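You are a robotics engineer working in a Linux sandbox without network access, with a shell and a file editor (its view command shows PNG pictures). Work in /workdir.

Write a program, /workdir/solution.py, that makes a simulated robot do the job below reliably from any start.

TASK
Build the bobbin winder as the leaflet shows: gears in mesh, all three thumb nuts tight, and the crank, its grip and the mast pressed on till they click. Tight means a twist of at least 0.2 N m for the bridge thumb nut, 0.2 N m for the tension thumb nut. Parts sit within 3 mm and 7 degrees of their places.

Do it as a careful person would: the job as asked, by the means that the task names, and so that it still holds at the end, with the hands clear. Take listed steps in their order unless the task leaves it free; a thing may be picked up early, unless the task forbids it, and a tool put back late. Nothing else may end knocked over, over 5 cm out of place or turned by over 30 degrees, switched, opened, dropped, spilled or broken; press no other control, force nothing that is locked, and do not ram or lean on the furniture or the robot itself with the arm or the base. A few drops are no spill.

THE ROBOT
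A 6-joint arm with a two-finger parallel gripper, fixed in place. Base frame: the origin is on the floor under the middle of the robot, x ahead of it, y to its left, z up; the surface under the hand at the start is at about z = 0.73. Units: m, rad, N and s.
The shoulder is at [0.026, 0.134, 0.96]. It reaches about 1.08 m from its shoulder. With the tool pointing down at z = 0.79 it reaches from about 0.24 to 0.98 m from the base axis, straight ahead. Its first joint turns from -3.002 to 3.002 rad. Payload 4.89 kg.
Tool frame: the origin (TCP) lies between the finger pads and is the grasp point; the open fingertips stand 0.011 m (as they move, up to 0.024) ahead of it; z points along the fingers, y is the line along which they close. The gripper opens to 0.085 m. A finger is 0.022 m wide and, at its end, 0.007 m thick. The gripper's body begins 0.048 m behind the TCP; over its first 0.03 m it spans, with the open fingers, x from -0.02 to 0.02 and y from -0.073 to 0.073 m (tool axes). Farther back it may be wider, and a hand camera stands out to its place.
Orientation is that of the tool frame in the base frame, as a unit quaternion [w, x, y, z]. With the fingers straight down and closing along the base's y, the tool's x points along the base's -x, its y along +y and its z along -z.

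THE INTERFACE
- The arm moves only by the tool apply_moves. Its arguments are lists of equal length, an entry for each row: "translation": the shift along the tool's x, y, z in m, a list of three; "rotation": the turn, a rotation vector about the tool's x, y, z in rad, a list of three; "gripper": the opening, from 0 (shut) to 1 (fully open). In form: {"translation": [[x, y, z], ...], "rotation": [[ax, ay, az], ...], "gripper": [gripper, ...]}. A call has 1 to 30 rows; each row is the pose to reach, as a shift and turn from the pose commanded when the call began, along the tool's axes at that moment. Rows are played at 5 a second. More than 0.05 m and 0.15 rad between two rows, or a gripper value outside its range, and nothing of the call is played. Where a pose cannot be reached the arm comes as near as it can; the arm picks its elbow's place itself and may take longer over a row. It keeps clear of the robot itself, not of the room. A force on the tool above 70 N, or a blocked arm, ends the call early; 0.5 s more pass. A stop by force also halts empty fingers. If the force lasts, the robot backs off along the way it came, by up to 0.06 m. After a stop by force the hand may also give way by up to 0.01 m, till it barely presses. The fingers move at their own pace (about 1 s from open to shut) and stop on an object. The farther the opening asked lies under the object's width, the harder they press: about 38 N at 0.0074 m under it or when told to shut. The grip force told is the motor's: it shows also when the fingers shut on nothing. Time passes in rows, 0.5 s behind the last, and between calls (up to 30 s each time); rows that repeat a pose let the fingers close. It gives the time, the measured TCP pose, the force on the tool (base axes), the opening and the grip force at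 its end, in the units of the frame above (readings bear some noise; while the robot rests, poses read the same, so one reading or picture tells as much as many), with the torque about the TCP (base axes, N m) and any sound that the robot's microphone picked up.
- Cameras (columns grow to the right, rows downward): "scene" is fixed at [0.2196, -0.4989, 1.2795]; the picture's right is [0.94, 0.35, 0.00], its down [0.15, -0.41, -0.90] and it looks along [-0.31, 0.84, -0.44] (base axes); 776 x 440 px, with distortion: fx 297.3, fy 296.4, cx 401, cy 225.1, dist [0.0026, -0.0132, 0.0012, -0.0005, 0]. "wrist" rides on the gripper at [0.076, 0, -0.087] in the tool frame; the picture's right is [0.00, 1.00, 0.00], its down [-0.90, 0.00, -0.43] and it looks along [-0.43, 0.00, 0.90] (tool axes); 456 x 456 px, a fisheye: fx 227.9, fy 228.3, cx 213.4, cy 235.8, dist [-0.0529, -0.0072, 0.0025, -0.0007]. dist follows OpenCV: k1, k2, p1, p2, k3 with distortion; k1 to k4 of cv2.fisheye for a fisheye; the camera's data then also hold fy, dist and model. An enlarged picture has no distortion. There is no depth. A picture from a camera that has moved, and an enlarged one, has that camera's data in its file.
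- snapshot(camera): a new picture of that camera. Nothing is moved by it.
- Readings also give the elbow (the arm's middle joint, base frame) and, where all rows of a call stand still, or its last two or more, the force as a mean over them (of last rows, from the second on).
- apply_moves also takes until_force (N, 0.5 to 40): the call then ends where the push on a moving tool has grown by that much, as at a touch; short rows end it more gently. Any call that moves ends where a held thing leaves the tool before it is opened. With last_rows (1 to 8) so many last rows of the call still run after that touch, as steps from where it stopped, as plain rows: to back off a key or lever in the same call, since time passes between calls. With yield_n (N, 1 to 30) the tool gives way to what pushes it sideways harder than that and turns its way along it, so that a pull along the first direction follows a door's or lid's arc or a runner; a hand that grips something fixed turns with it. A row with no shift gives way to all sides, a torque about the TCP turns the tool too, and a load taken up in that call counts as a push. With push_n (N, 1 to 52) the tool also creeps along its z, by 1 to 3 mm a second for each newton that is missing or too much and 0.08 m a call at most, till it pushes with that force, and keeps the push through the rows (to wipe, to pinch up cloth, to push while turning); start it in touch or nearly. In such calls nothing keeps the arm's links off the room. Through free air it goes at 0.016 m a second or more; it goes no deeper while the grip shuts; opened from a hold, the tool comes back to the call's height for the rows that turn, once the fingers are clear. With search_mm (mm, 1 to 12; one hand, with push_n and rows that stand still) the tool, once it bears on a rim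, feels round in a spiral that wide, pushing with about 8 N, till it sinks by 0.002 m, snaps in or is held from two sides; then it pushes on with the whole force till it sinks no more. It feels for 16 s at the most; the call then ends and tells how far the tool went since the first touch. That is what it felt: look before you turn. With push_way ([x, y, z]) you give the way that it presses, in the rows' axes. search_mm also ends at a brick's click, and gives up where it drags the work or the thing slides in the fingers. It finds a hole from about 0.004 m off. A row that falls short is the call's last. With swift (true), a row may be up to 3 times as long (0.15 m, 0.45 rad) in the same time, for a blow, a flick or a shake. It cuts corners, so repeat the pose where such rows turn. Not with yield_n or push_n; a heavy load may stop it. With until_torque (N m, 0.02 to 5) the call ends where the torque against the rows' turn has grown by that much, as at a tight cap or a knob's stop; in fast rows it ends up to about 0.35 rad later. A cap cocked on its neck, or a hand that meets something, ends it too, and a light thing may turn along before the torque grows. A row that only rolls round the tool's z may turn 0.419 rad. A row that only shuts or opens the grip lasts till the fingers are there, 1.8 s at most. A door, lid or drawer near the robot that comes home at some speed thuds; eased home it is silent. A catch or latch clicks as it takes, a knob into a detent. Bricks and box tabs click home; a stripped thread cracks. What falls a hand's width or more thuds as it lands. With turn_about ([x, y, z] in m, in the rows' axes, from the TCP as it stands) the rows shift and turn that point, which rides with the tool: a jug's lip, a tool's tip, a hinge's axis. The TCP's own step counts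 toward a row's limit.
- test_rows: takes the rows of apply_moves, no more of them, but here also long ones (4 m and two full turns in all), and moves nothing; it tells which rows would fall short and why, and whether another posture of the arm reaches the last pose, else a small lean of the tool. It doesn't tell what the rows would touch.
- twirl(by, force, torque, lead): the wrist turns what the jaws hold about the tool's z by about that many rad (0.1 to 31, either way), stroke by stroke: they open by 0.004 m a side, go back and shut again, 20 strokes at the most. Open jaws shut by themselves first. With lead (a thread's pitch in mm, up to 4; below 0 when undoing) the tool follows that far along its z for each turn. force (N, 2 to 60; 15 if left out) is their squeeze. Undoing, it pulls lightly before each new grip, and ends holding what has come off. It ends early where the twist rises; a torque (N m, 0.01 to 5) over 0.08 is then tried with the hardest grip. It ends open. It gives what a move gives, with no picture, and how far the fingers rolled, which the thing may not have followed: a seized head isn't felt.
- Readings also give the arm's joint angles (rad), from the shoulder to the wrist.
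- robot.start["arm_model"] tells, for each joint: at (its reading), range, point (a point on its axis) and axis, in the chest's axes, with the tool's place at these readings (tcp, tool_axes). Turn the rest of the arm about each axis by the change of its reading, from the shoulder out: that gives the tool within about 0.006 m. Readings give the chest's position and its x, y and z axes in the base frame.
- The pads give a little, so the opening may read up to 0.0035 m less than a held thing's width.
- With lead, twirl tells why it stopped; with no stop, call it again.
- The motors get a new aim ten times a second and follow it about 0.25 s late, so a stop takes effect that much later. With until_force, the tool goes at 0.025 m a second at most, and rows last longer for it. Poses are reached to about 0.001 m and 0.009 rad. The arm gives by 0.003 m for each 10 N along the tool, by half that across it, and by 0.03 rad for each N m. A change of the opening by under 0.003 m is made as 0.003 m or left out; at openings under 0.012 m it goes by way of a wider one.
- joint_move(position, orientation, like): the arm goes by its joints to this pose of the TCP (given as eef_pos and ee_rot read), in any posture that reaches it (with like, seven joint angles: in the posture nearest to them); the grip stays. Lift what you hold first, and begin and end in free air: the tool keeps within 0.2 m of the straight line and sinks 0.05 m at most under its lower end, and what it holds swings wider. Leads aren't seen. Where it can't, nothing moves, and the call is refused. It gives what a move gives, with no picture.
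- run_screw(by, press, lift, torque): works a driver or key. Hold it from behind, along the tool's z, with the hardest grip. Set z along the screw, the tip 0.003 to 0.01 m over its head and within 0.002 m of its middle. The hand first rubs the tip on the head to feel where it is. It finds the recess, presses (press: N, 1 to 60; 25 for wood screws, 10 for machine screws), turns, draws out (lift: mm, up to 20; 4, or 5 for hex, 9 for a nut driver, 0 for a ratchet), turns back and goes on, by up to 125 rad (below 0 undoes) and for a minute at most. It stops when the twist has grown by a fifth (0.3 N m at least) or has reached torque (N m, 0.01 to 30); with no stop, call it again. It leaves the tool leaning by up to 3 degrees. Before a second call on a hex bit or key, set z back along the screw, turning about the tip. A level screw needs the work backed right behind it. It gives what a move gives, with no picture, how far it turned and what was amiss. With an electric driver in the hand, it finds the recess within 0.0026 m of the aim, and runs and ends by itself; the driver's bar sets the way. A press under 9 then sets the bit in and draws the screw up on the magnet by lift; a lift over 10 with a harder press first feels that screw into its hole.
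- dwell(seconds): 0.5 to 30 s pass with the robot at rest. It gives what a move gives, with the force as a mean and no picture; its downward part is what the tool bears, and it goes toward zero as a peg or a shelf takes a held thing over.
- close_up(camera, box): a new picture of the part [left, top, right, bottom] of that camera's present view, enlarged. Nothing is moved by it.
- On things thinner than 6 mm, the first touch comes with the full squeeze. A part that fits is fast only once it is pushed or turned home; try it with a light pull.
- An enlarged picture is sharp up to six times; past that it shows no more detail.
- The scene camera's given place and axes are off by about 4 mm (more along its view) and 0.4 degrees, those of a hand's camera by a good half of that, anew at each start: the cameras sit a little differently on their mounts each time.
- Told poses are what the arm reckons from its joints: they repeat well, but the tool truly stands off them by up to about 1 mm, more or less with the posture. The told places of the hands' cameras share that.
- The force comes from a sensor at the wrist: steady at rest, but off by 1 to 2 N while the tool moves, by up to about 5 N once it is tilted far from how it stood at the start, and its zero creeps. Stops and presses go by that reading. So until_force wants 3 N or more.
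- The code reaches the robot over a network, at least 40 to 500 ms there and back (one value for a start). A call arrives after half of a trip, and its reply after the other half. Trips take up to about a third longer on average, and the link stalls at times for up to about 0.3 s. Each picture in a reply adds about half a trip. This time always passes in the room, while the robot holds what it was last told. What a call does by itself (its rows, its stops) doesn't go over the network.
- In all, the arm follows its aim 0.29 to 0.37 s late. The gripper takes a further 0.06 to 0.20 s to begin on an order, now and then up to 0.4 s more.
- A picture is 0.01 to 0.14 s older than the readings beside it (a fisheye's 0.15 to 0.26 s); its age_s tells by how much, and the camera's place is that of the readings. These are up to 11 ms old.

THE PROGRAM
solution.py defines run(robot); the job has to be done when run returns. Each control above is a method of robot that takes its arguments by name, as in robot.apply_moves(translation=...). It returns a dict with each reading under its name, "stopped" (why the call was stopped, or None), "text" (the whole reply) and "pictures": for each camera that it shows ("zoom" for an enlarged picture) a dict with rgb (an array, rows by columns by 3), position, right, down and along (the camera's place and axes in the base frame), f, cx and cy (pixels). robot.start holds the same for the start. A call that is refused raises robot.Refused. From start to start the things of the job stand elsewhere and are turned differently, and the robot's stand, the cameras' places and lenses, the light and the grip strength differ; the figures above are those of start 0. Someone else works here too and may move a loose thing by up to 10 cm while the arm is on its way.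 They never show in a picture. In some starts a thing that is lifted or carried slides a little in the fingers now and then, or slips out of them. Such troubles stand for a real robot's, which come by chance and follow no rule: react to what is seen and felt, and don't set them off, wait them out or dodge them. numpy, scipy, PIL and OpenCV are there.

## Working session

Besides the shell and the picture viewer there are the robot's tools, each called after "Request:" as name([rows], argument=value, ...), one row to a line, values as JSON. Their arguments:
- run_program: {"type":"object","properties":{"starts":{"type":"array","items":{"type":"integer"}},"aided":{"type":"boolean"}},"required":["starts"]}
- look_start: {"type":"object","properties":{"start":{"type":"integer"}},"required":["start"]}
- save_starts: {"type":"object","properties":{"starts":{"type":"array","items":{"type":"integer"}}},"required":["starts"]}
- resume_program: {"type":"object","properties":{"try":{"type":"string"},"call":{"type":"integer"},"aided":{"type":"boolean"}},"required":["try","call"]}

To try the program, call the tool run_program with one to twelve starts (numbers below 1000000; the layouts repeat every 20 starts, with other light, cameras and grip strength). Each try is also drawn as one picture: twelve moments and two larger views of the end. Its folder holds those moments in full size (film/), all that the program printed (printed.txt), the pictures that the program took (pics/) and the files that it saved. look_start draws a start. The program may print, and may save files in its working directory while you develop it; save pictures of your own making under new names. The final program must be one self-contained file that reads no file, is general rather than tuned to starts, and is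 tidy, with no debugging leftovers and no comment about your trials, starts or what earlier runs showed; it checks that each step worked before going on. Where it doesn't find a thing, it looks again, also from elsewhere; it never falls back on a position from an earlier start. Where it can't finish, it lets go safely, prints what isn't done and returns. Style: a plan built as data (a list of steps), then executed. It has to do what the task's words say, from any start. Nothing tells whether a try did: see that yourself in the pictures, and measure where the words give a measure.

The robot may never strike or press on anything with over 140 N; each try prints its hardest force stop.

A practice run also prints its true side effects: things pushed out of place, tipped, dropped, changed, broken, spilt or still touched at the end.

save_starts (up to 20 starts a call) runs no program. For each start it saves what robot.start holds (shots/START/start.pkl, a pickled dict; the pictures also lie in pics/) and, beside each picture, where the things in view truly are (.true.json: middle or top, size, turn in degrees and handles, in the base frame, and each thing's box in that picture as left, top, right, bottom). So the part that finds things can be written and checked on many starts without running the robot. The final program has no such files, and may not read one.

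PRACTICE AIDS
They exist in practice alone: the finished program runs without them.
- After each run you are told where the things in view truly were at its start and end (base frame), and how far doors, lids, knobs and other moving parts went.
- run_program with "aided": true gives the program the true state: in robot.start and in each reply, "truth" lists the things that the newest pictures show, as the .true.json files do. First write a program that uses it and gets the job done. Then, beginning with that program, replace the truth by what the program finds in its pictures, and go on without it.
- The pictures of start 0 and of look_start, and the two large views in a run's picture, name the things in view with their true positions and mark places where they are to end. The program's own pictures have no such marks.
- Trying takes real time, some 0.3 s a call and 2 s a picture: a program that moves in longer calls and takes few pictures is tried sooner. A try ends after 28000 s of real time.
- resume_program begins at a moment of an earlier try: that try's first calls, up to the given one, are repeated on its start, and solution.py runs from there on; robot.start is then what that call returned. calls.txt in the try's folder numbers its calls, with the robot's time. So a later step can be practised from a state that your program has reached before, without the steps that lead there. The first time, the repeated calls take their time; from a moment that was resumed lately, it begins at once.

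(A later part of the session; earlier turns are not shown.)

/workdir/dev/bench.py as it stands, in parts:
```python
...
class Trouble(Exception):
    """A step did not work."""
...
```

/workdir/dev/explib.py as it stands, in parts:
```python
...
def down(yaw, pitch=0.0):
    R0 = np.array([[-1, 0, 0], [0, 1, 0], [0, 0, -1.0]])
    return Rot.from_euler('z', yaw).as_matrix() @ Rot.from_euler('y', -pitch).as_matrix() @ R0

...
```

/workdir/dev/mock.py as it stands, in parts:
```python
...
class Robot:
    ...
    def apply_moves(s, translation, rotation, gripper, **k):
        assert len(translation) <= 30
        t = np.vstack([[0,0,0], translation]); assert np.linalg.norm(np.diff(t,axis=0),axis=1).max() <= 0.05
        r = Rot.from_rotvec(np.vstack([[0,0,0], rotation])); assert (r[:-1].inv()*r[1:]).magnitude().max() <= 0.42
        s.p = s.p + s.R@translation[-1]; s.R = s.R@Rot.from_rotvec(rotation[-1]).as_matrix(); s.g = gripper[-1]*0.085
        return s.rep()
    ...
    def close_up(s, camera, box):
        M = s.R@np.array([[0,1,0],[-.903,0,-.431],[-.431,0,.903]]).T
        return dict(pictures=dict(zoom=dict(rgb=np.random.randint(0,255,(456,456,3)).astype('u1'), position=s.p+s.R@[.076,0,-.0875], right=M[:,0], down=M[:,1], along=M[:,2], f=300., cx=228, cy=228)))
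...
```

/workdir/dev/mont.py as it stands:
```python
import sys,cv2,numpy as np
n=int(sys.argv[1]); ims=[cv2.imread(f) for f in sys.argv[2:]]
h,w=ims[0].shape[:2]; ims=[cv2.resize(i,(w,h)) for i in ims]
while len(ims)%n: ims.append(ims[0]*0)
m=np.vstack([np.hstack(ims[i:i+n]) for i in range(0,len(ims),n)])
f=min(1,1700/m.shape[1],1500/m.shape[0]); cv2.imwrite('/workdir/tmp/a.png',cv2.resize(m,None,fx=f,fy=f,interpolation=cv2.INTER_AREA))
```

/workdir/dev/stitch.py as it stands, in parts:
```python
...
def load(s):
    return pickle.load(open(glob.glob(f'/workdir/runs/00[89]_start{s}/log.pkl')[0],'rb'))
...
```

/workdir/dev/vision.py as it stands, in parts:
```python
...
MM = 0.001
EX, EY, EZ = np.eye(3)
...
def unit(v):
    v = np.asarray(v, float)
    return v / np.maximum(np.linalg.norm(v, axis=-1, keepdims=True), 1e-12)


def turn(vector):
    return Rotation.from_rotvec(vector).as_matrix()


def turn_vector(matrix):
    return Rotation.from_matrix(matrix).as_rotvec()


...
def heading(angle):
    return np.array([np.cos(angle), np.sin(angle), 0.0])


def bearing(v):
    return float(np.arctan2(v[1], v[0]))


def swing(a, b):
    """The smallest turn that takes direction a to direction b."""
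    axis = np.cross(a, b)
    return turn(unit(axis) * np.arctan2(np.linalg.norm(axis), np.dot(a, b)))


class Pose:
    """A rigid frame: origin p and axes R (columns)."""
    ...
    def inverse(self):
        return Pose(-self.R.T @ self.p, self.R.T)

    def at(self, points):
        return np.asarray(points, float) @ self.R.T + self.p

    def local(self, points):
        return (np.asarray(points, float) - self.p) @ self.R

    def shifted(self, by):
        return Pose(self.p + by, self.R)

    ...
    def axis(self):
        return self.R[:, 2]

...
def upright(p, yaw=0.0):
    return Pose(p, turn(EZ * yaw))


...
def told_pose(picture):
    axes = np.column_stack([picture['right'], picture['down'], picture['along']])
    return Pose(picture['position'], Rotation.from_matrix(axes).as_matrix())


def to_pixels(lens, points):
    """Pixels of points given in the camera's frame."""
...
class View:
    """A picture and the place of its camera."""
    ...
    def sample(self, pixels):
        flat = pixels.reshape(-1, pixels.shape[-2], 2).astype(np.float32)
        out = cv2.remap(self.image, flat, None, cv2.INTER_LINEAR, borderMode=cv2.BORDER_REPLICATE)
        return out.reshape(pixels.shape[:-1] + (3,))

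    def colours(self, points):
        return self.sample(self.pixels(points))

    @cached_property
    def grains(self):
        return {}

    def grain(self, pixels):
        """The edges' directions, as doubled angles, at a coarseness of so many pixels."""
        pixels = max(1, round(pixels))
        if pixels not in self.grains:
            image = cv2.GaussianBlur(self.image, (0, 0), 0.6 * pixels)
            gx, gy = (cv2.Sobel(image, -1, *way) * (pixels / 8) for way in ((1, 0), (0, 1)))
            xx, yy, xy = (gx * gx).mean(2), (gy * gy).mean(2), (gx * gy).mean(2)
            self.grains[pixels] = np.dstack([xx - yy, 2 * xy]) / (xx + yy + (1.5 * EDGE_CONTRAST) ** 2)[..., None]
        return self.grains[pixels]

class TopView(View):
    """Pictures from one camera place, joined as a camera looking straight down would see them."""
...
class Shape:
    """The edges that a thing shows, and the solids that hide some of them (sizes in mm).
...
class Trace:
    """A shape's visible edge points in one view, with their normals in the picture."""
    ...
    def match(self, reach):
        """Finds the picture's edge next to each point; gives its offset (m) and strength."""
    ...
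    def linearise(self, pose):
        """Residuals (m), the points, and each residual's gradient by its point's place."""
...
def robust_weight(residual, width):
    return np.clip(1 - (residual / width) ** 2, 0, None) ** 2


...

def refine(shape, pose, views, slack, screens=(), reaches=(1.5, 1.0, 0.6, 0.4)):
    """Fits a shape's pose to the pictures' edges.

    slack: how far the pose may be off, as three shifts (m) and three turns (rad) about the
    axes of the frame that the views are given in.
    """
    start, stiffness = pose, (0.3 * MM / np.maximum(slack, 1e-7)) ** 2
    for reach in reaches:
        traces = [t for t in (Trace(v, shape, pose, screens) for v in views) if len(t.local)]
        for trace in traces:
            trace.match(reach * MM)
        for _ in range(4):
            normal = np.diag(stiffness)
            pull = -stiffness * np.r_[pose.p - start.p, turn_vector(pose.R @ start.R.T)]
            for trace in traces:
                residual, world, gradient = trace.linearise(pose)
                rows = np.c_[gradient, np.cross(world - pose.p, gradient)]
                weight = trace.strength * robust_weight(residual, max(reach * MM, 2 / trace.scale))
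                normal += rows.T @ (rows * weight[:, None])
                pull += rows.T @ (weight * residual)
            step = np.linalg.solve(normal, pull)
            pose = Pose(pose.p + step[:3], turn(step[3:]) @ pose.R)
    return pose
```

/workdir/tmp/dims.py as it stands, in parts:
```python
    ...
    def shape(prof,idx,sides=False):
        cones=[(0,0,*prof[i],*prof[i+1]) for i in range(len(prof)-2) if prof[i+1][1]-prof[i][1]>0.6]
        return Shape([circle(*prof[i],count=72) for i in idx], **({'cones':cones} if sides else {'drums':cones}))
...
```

View /workdir/tmp/a.png

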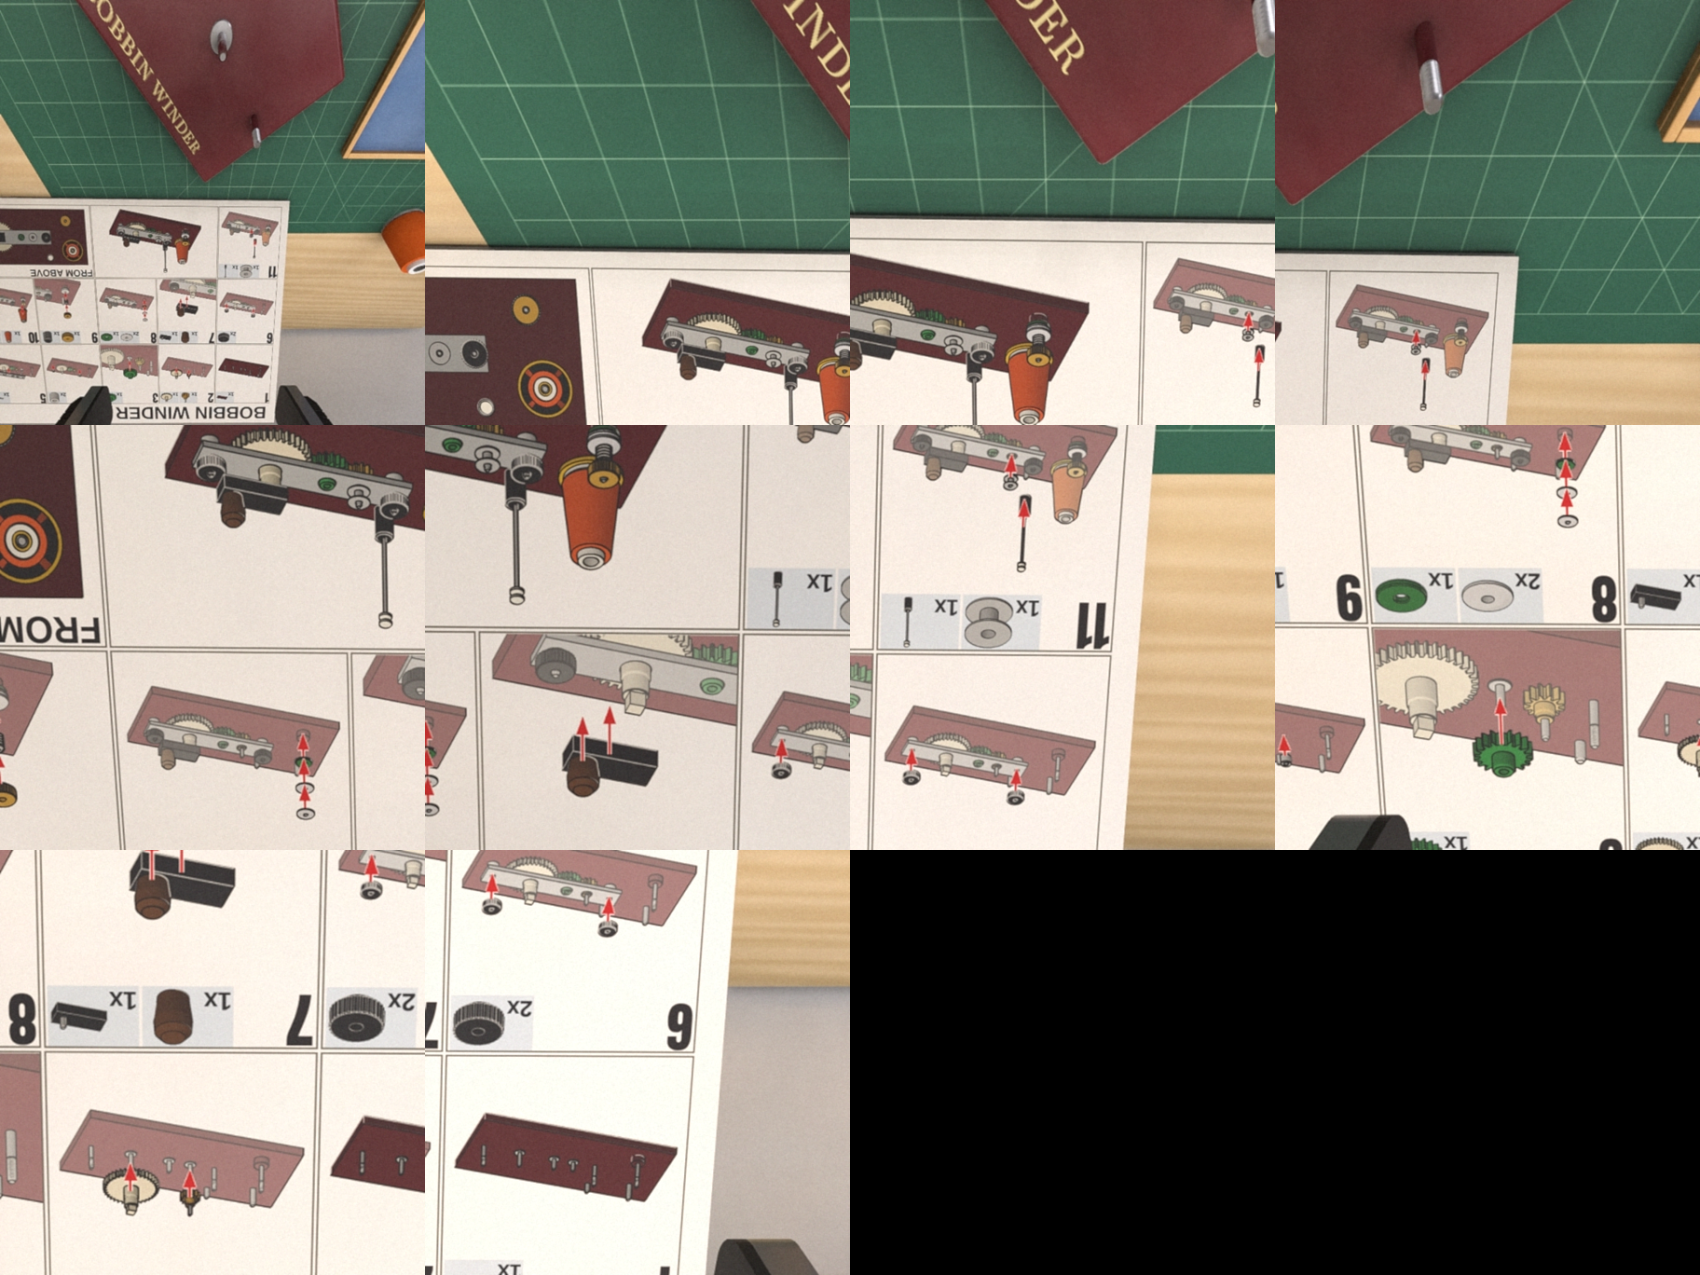

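```bash
cd /workdir && python3 -c "
import cv2,numpy as np
a=cv2.imread('runs/004_start0/pics/005_zoom.png')[::-1,::-1]
b=cv2.imread('runs/004_start0/pics/008_zoom.png')[::-1,::-1]
c=cv2.imread('runs/004_start0/pics/010_zoom.png')[::-1,::-1]
r=lambda i:cv2.resize(i,(560,560),interpolation=cv2.INTER_CUBIC)
cv2.imwrite('tmp/b.png',np.hstack([r(a[30:150,210:330]),r(b[345:456,170:281]),r(c[250:456,70:276])]))
"; python3 dev/mont.py 5 runs/005_start0/pics/0*_zoom.png
```

```text
(no output)
```

View /workdir/tmp/b.png

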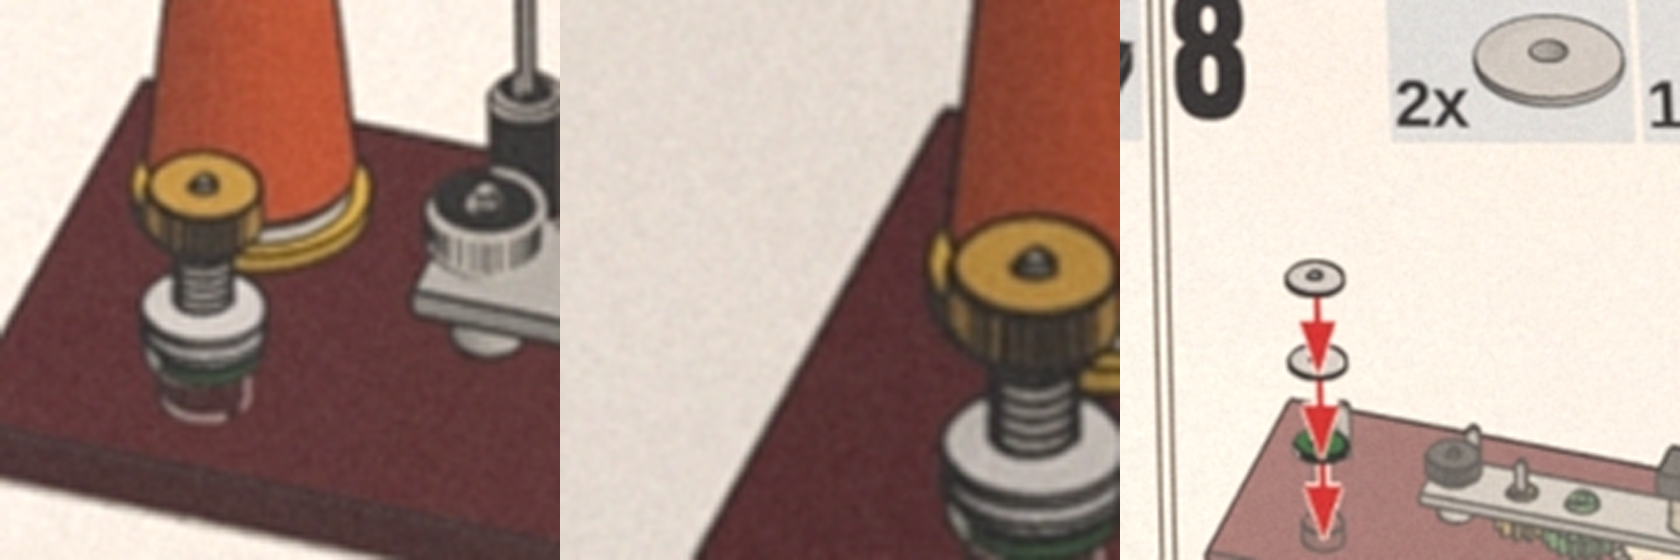

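View /workdir/tmp/a.png

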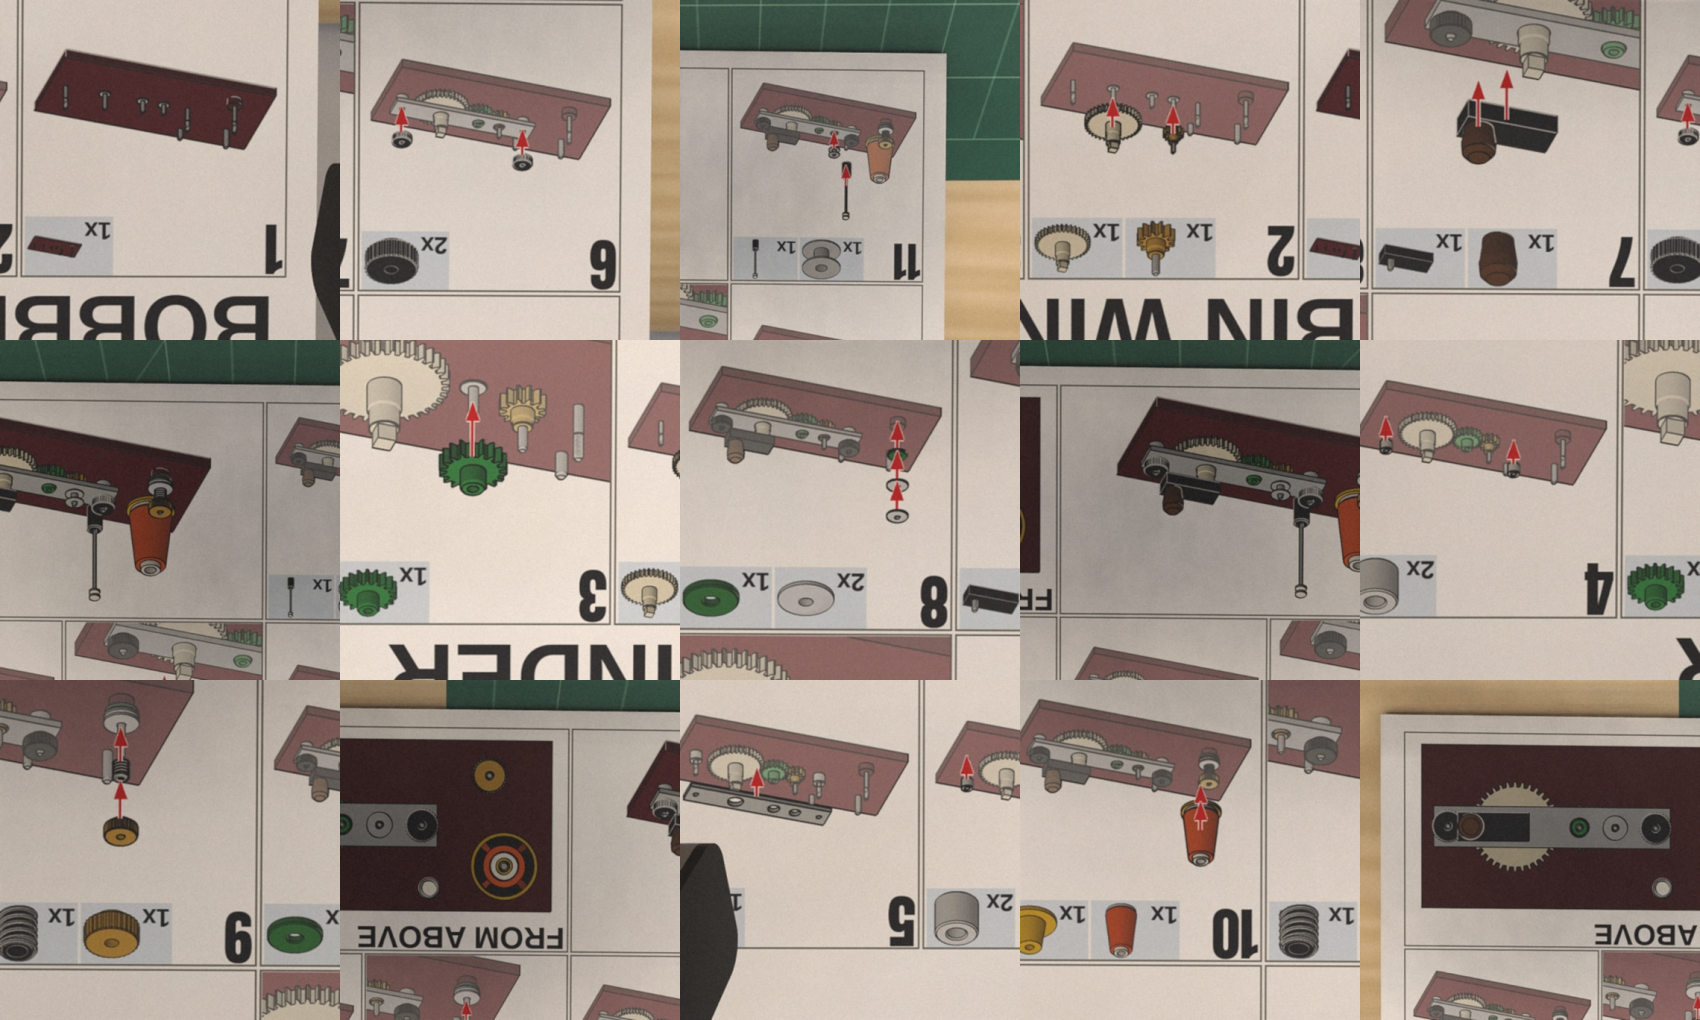

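```bash
cd /workdir && python3 -c "
import pickle,numpy as np
np.set_printoptions(precision=4,suppress=True)
for k in (0,7,13):
    s=pickle.load(open(f'shots/{k}/start.pkl','rb'))
    print([x for x in s], s['eef_pos'], s['ee_rot'], s['joint angles'], s['chest position'], s['chest axes'])
    if k==0:
        for a,b in s['arm_model'].items(): print(a,np.array(b))
        print(s['text'][:600])
"; cat runs/011_start0/calls.txt | head -8; grep -h -i -A3 "twirl\|stopped" runs/007*/printed.txt | head -20
```

```text
['stopped', 'text', 'clock', 'eef_pos', 'ee_rot', 'ft_force', 'ft_torque', 'finger_gap', 'grasp_force', 'joint angles', 'elbow', 'chest position', 'chest axes', 'pictures', 'arm_model'] [0.3732, 0.2185, 1.0007] [-0.001, 0.0, 1.0, 0.0] [0.25, -0.269, 0.0, 2.169, 1.899, 1.571, 0.251] [-0.0001, -0.0, 0.9599] [[1.0, 0.0, 0.0], [0.0, 1.0, 0.0], [0.0, 0.0, 1.0]]
at [ 0.2505 -0.269   0.      2.1693  1.8991  1.5704  0.2506]
range [[-2.9671  2.9671]
 [-1.6581  1.9548]
 [ 0.      0.    ]
 [ 0.0349  2.8623]
 [-1.1519  4.7648]
 [-2.9671  2.9671]
 [-3.0543  3.0543]]
point [[ 0.06    0.      0.    ]
 [ 0.0258  0.1337  0.    ]
 [ 0.0258  0.1337  0.    ]
 [-0.0512 -0.0212  0.4097]
 [ 0.3082  0.0707  0.2829]
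 [ 0.2767  0.1937  0.2829]
 [ 0.3735  0.2185  0.1828]]
axis [[ 0.      0.      1.    ]
 [-0.2478  0.9688  0.    ]
 [ 0.      0.      0.    ]
 [-0.2478  0.9688  0.    ]
 [ 0.2478 -0.9688  0.    ]
 [-0.9688 -0.2478  0.0011]
 [-0.0011  0.     -1.    ]]
slides [False False False False False False False]
tcp [0.3733 0.2185 0.0408]
tool_axes [[-1.      0.0002  0.0011]
 [ 0.0002  1.      0.    ]
 [-0.0011  0.     -1.    ]]
clock: 0.0
eef_pos: [0.3732, 0.2185, 1.0007]
ee_rot: [-0.001, 0.0, 1.0, 0.0]
ft_force: [0.0, 0.0, 0.0]
ft_torque: [0.0, 0.0, 0.0]
finger_gap: 0.0851
grasp_force: 0.0
joint angles: [0.25, -0.269, 0.0, 2.169, 1.899, 1.571, 0.251]
elbow: [-0.0508, -0.0209, 1.3701]
chest position: [-0.0001, -0.0, 0.9599]
chest axes: [[1.0, 0.0, 0.0], [0.0, 1.0, 0.0], [0.0, 0.0, 1.0]]
['stopped', 'text', 'clock', 'eef_pos', 'ee_rot', 'ft_force', 'ft_torque', 'finger_gap', 'grasp_force', 'joint angles', 'elbow', 'chest position', 'chest axes', 'pictures', 'arm_model'] [0.452, 0.2066, 1.0402] [0.0, 0.0, 1.0, 0.0] [0.178, -0.134, 0.0, 1.96, 1.826, 1.571, 0.178] [0.0001, 0.0, 0.9601] [[1.0, 0.0, 0.0], [0.0, 1.0, 0.0], [0.0, 0.0, 1.0]]
['stopped', 'text', 'clock', 'eef_pos', 'ee_rot', 'ft_force', 'ft_torque', 'finger_gap', 'grasp_force', 'joint angles', 'elbow', 'chest position', 'chest axes', 'pictures', 'arm_model'] [0.5733, 0.2961, 1.028] [0.001, -0.001, 1.0, 0.0] [0.295, 0.234, 0.0, 1.602, 1.838, 1.573, 0.295] [-0.0, 0.0, 0.9602] [[1.0, 0.0, 0.0], [0.0, 1.0, 0.0], [0.0, 0.0, 1.0]]
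1 2.0 s apply_moves
2 3.1 s apply_moves
3 4.8 s dwell
4 4.9 s close_up
5 5.2 s close_up
6 5.4 s close_up
7 6.9 s apply_moves
8 8.1 s apply_moves
```

```bash
cd /workdir && cat > dev/arm.py <<'EOF'


# ----------------------------------------------------------------------------- the arm

STRAIGHT_DOWN = np.diag([-1.0, 1.0, -1.0])
CAMERA_MOUNT = Pose([0.076, 0, -0.0875], turn(EY * np.radians(-25.5)) @ np.array([[0, -1, 0], [1, 0, 0], [0, 0, 1.0]]))
SHOULDER = np.array([0.06, 0.0, 0.96])
SIDE_OFFSET, HAND_LENGTH, WRIST_LINK = 0.134, 0.242, 0.1
MAX_STRETCH, MAX_ROLL = 0.795, 2.9
FULL_GAP = 0.085
ROW_SHIFT, ROW_TURN, ROWS = 0.045, 0.135, 30


def hand_axes(yaw, pitch=0.0):
    """Tool axes: fingers down and the camera behind them as seen along yaw; pitch points them back."""
    return turn(EZ * yaw) @ STRAIGHT_DOWN @ turn(EY * pitch)


def tip_reach(gap):
    """How far the fingertips stand ahead of the TCP."""
    link = 57.15 * MM
    return 0.024 - 0.92 * (link - np.sqrt(link ** 2 - (gap / 2 - 4.9 * MM) ** 2))


def balls(low, high, radius):
    """Balls (x, y, z, radius) that fill a box; sizes in mm, result in m."""
    lines = [np.linspace(a + radius, b - radius, int(np.ceil((b - a - 2 * radius) / (1.6 * radius))) + 1)
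             for a, b in zip(low, high)]
    return np.stack(np.meshgrid(*lines, [radius]), -1).reshape(-1, 4) * MM


FINGER = np.vstack([balls((-11.5, 0, -8), (11.5, 9, 0.3), 2), balls((-12, 0, -21), (12, 14, -6), 4),
                    balls((-13, 0, -44), (13, 22, -17), 7), balls((-21, -4, -78), (21, 44, -40), 12)])
HAND = np.vstack([balls((-24, -76, -84), (24, 76, -46), 16), balls((-44, -66, -130), (44, 66, -74), 26),
                  balls((24, -28, -130), (104, 28, -62), 24), balls((-50, -50, -240), (50, 50, -105), 50)])


def hand_balls(gap):
    finger = FINGER + (0, gap / 2, tip_reach(gap), 0)
    return np.vstack([finger, finger * (1, -1, 1, 1), HAND])


def finger_screen(gap):
    """The fingers as things that hide what lies behind them."""
    inner, tip = gap / 2 / MM - 0.7, tip_reach(gap) / MM + 1
    return Shape(blocks=[((-12, min(s * inner, s * (inner + thick)), -60), (12, max(s * inner, s * (inner + thick)), end))
                         for s in (-1, 1) for thick, end in ((10, tip), (15, tip - 7), (24, tip - 20))])


class Posture:
    """How the wrist stands when the tool is at p and points along axis."""

    def __init__(self, p, axis):
        self.p, self.axis = p, axis
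        self.wrist = p - HAND_LENGTH * axis
        off = self.wrist - SHOULDER
        self.radius = np.hypot(*off[:2])
        across = heading(bearing(off) + np.arccos(min(1.0, SIDE_OFFSET / self.radius)))
        self.link = unit(np.cross(axis, across))
        self.knuckle = self.wrist - WRIST_LINK * self.link
        self.forearm = self.knuckle - SIDE_OFFSET * across

    def roll(self, tool):
        return float(np.arctan2(tool.R[:, 1] @ -self.link, tool.R[:, 0] @ -self.link))

    def tool(self, roll):
        x = -np.cos(roll) * self.link - np.sin(roll) * np.cross(self.link, self.axis)
        return Pose(self.p, np.column_stack([x, np.cross(self.axis, x), self.axis]))

    @property
    def balls(self):
        return np.c_[[self.wrist, self.knuckle, self.forearm], [0.075] * 3]


def wrist_roll(tool):
    return Posture(tool.p, tool.axis).roll(tool)


def reachable(tool):
    posture = Posture(tool.p, tool.axis)
    return (np.linalg.norm(posture.forearm - SHOULDER) < MAX_STRETCH and posture.radius > 0.23
            and abs(posture.roll(tool)) < MAX_ROLL)


def between(start, goal, shares):
    """Poses on the straight way from start to goal; the wrist rolls the way that its joint allows."""
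    roll, lean = wrist_roll(start), turn_vector(swing(start.axis, goal.axis))
    return [Posture(start.p + s * (goal.p - start.p), turn(s * lean) @ start.axis).tool(
        roll + s * (wrist_roll(goal) - roll)) for s in shares]


def eased(start, goal):
    """Rows from start to goal that speed up and slow down."""
    marks = between(start, goal, np.linspace(0, 1, 9))
    turning = 8 * max(np.linalg.norm(turn_vector(a.R.T @ b.R)) for a, b in zip(marks, marks[1:]))
    length = max(np.linalg.norm(goal.p - start.p) / ROW_SHIFT, turning / ROW_TURN)
    pace = np.zeros(0)
    while pace.sum() < length - 0.003:
        ranks = np.arange(len(pace) + 1)
        pace = np.minimum(0.35 * (np.minimum(ranks, ranks[::-1]) + 1), 1.0)
    return between(start, goal, np.cumsum(pace) / max(pace.sum(), 1e-9))


class Arm:
    """Moves in the base frame, and pictures from the hand camera."""

    def __init__(self, robot):
        self.robot = robot
        self.reply = robot.start
        self.lens = {k: v for k, v in robot.start['pictures']['wrist'].items() if k != 'rgb'}
        self.frame_size = np.array(robot.start['pictures']['wrist']['rgb'].shape[1::-1])
        self.mount_error = Pose()
        self.balance = np.ones(3)
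        self.gap_order = FULL_GAP

    @property
    def pose(self):
        w, x, y, z = self.reply['ee_rot']
        return Pose(self.reply['eef_pos'], Rotation.from_quat([x, y, z, w]).as_matrix())

    @property
    def gap(self):
        return self.reply['finger_gap']

    @property
    def force(self):
        return np.array(self.reply.get('mean force', self.reply['ft_force']), float)

    @property
    def camera(self):
        return self.pose @ CAMERA_MOUNT @ self.mount_error

    def play(self, poses, gap=None, **options):
        """Plays rows given as poses in the base frame; tells why they were stopped, if they were."""
        self.gap_order = self.gap_order if gap is None else float(np.clip(gap, 0, FULL_GAP))
        origin = self.pose
        for i in range(0, len(poses), ROWS):
            steps = [origin.inverse() @ pose for pose in poses[i:i + ROWS]]
            self.reply = self.robot.apply_moves(
                translation=[s.p.tolist() for s in steps], rotation=[turn_vector(s.R).tolist() for s in steps],
                gripper=[self.gap_order / FULL_GAP] * len(steps), **options)
            if self.reply['stopped']:
                return self.reply['stopped']
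            origin = poses[i + len(steps) - 1]
        return None

    def move(self, *goals, gap=None, rest=2):
        """Goes through free air."""
        stops = [self.pose, *goals]
        rows = [row for a, b in zip(stops, stops[1:]) for row in eased(a, b)]
        stopped = self.play(rows + [stops[-1]] * rest, gap)
        if stopped:
            raise Trouble(f'the arm was stopped on its way: {stopped}')

    def feel(self, goal, pace, force):
        """Goes straight to the goal at this pace (m a row); tells whether it touched something first."""
        start = self.pose
        count = int(np.ceil(np.linalg.norm(goal.p - start.p) / pace + 1e-6))
        rows = [Pose(start.p + (goal.p - start.p) * (i + 1) / count, goal.R) for i in range(count)]
        return self.play(rows, until_force=force) is not None

    def grip(self, gap):
        self.play([self.pose] * 2, gap)

    def picture(self, box):
        picture = self.robot.close_up(camera='wrist', box=[float(v) for v in box])['pictures']['zoom']
        return View(picture, told_pose(picture) @ self.mount_error, self.balance)

    def look(self, centre, radius):
        """An enlarged picture of the ball round a point."""
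        middle = self.camera.local(centre)
        across = unit(np.cross(middle, EY))
        ring = [middle + radius * (np.cos(a) * across + np.sin(a) * unit(np.cross(middle, across)))
                for a in np.arange(8) * np.pi / 4]
        pixels = to_pixels(self.lens, np.array(ring))
        return self.picture((*np.clip(pixels.min(0), 0, self.frame_size - 20),
                             *np.clip(pixels.max(0), 20, self.frame_size)))

    def scan(self, centre, half, count):
        """A top view of the level square round a point, from count by count enlarged pictures."""
        yaw = bearing(-self.pose.R[:, 0])
        tile = np.array([(x, y, 0) for x in (-1.06, 0, 1.06) for y in (-1.06, 0, 1.06)]) * half / count
        ticks = ((np.arange(count) * 2 + 1) / count - 1) * half
        views = []
        for x in ticks:
            for y in ticks:
                pixels = to_pixels(self.lens, self.camera.local(upright(centre, yaw).at(tile + (x, y, 0))))
                views.append(self.picture((*np.clip(pixels.min(0), 0, self.frame_size - 20),
                                           *np.clip(pixels.max(0), 20, self.frame_size))))
        return TopView(views, centre, half, half / count / (228 if count == 1 else 150), yaw)
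EOF
python3 - <<'EOF'
import re
s=open('/workdir/dev/vision.py').read()
s=s.replace('''def refine(shape, pose, views, slack, screens=(), reaches=(1.5, 1.0, 0.6, 0.4)):
    """Fits a shape's pose to the pictures' edges.

    slack: how far the pose may be off, as three shifts (m) and three turns (rad) about the
    axes of the frame that the views are given in.
    """
    start, stiffness = pose, (0.3 * MM / np.maximum(slack, 1e-7)) ** 2
''','''def refine(shape, pose, views, slack, screens=(), reaches=(1.5, 1.0, 0.6, 0.4), axes=np.eye(3)):
    """Fits a shape's pose to the pictures' edges.

    slack: how far the pose may be off, as three shifts (m) along the axes and three turns (rad) about them.
    """
    start, frame = pose, np.kron(np.eye(2), axes)
    stiffness = frame @ np.diag((0.3 * MM / np.maximum(slack, 1e-7)) ** 2) @ frame.T
''')
s=s.replace('''            normal = np.diag(stiffness)
            pull = -stiffness * np.r_''','''            normal = stiffness.copy()
            pull = -stiffness @ np.r_''')
s=s.replace('''    @cached_property
    def hull(self):''','''    @cached_property
    def bounds(self):
        return self.hull.min(0), self.hull.max(0)

    @cached_property
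    def hull(self):''')
s+='''

def calibrate(shape, poses, views):
    """Finds how the camera sits askew, from a level shape as it was fitted in each of several views.

    Gives the turn and shift that the views' places lack, and the shape's true pose.
    """
    traces = [Trace(view, shape, pose) for view, pose in zip(views, poses)]
    for trace in traces:
        trace.match(0.5 * MM)
    pose, error, told = poses[0], Pose(), [view.pose for view in views]
    for width in (20, 20, 5, 2, 1, 0.7, 0.7):
        normal, pull = np.diag([1e-3] * 3 + [1e-4] * 3 + [1e-9] * 3), np.zeros(9)
        for trace in traces:
            camera = trace.view.pose
            residual, world, gradient = trace.linearise(pose)
            rows = np.c_[-gradient @ camera.R, -np.cross(world - camera.p, gradient) @ camera.R,
                         gradient[:, :2], np.cross(world - pose.p, gradient)[:, 2]]
            weight = trace.strength * robust_weight(residual, width * MM)
            normal += rows.T @ (rows * weight[:, None])
            pull += rows.T @ (weight * residual)
        step = np.linalg.solve(normal, pull)
        error = error @ Pose(step[:3], turn(step[3:6]))
        pose = upright(pose.p + (*step[6:8], 0), pose.yaw + step[8])
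        for view, camera in zip(views, told):
            view.pose = camera @ error
    return error, pose
'''
open('/workdir/dev/vision.py','w').write(s)
EOF
python3 - <<'EOF'
exec(''.join(open(f'/workdir/dev/{n}.py').read() for n in ('vision','parts','find','bench','arm')))
T=Pose([0.3732, 0.2185, 1.0007],STRAIGHT_DOWN)
P=Posture(T.p,T.axis); print(P.roll(T), P.knuckle, P.forearm, len(FINGER), len(HAND))
for y,pi in ((1,0),(2.5,.3),(-2,-.5)):
    T=Pose([.5,.3,.8],hand_axes(y,pi)); P=Posture(T.p,T.axis); print(P.roll(T), np.abs(P.tool(P.roll(T)).R-T.R).max(), T.axis)
print(len(eased(T,T)), len(eased(T,T.shifted(EZ*0.001))), len(eased(T,T.shifted(EZ*0.1))), len(eased(T,T.shifted(EX*0.3))))
EOF
```

```text
-0.2506165191060767 [0.27632403 0.19369987 1.2427    ] [0.3095562  0.06388607 1.2427    ] 117 46
0.6559387601936155 0.0 [ 0.  0. -1.]
2.0519073868646 2.220446049250313e-16 [ 0.23675413 -0.17686061 -0.95533649]
-2.5424401647496087 3.3306690738754696e-16 [-0.19951142 -0.43594041 -0.87758256]
0 1 5 9
```

```bash
cd /workdir && for f in 004 005 007; do python3 -c "
import json;d=json.load(open('runs/011_start0/pics/${f}_zoom.json'));print(d)"; done; python3 dev/mont.py 8 runs/006_start0/pics/*_zoom.png; ls runs/006_start0/pics/*_zoom.png | wc -l
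```

```text
{'position': [0.338, 0.3226, 1.0177], 'right': [-0.5062, 0.8624, -0.0047], 'down': [0.7785, 0.4593, 0.4277], 'along': [0.371, 0.2128, -0.9039], 'f': 1110.5, 'cx': -95.6, 'cy': 160.5, 'age_s': 0.167}
{'position': [0.338, 0.3226, 1.0177], 'right': [-0.5062, 0.8624, -0.0047], 'down': [0.7785, 0.4593, 0.4277], 'along': [0.371, 0.2128, -0.9039], 'f': 1035.3, 'cx': 225.6, 'cy': 398.1, 'age_s': 0.174}
{'position': [0.338, 0.3226, 1.0177], 'right': [-0.5062, 0.8625, -0.0047], 'down': [0.7785, 0.4593, 0.4277], 'along': [0.371, 0.2128, -0.9039], 'f': 580.2, 'cx': 434.3, 'cy': 493.3, 'age_s': 0.167}
50
```

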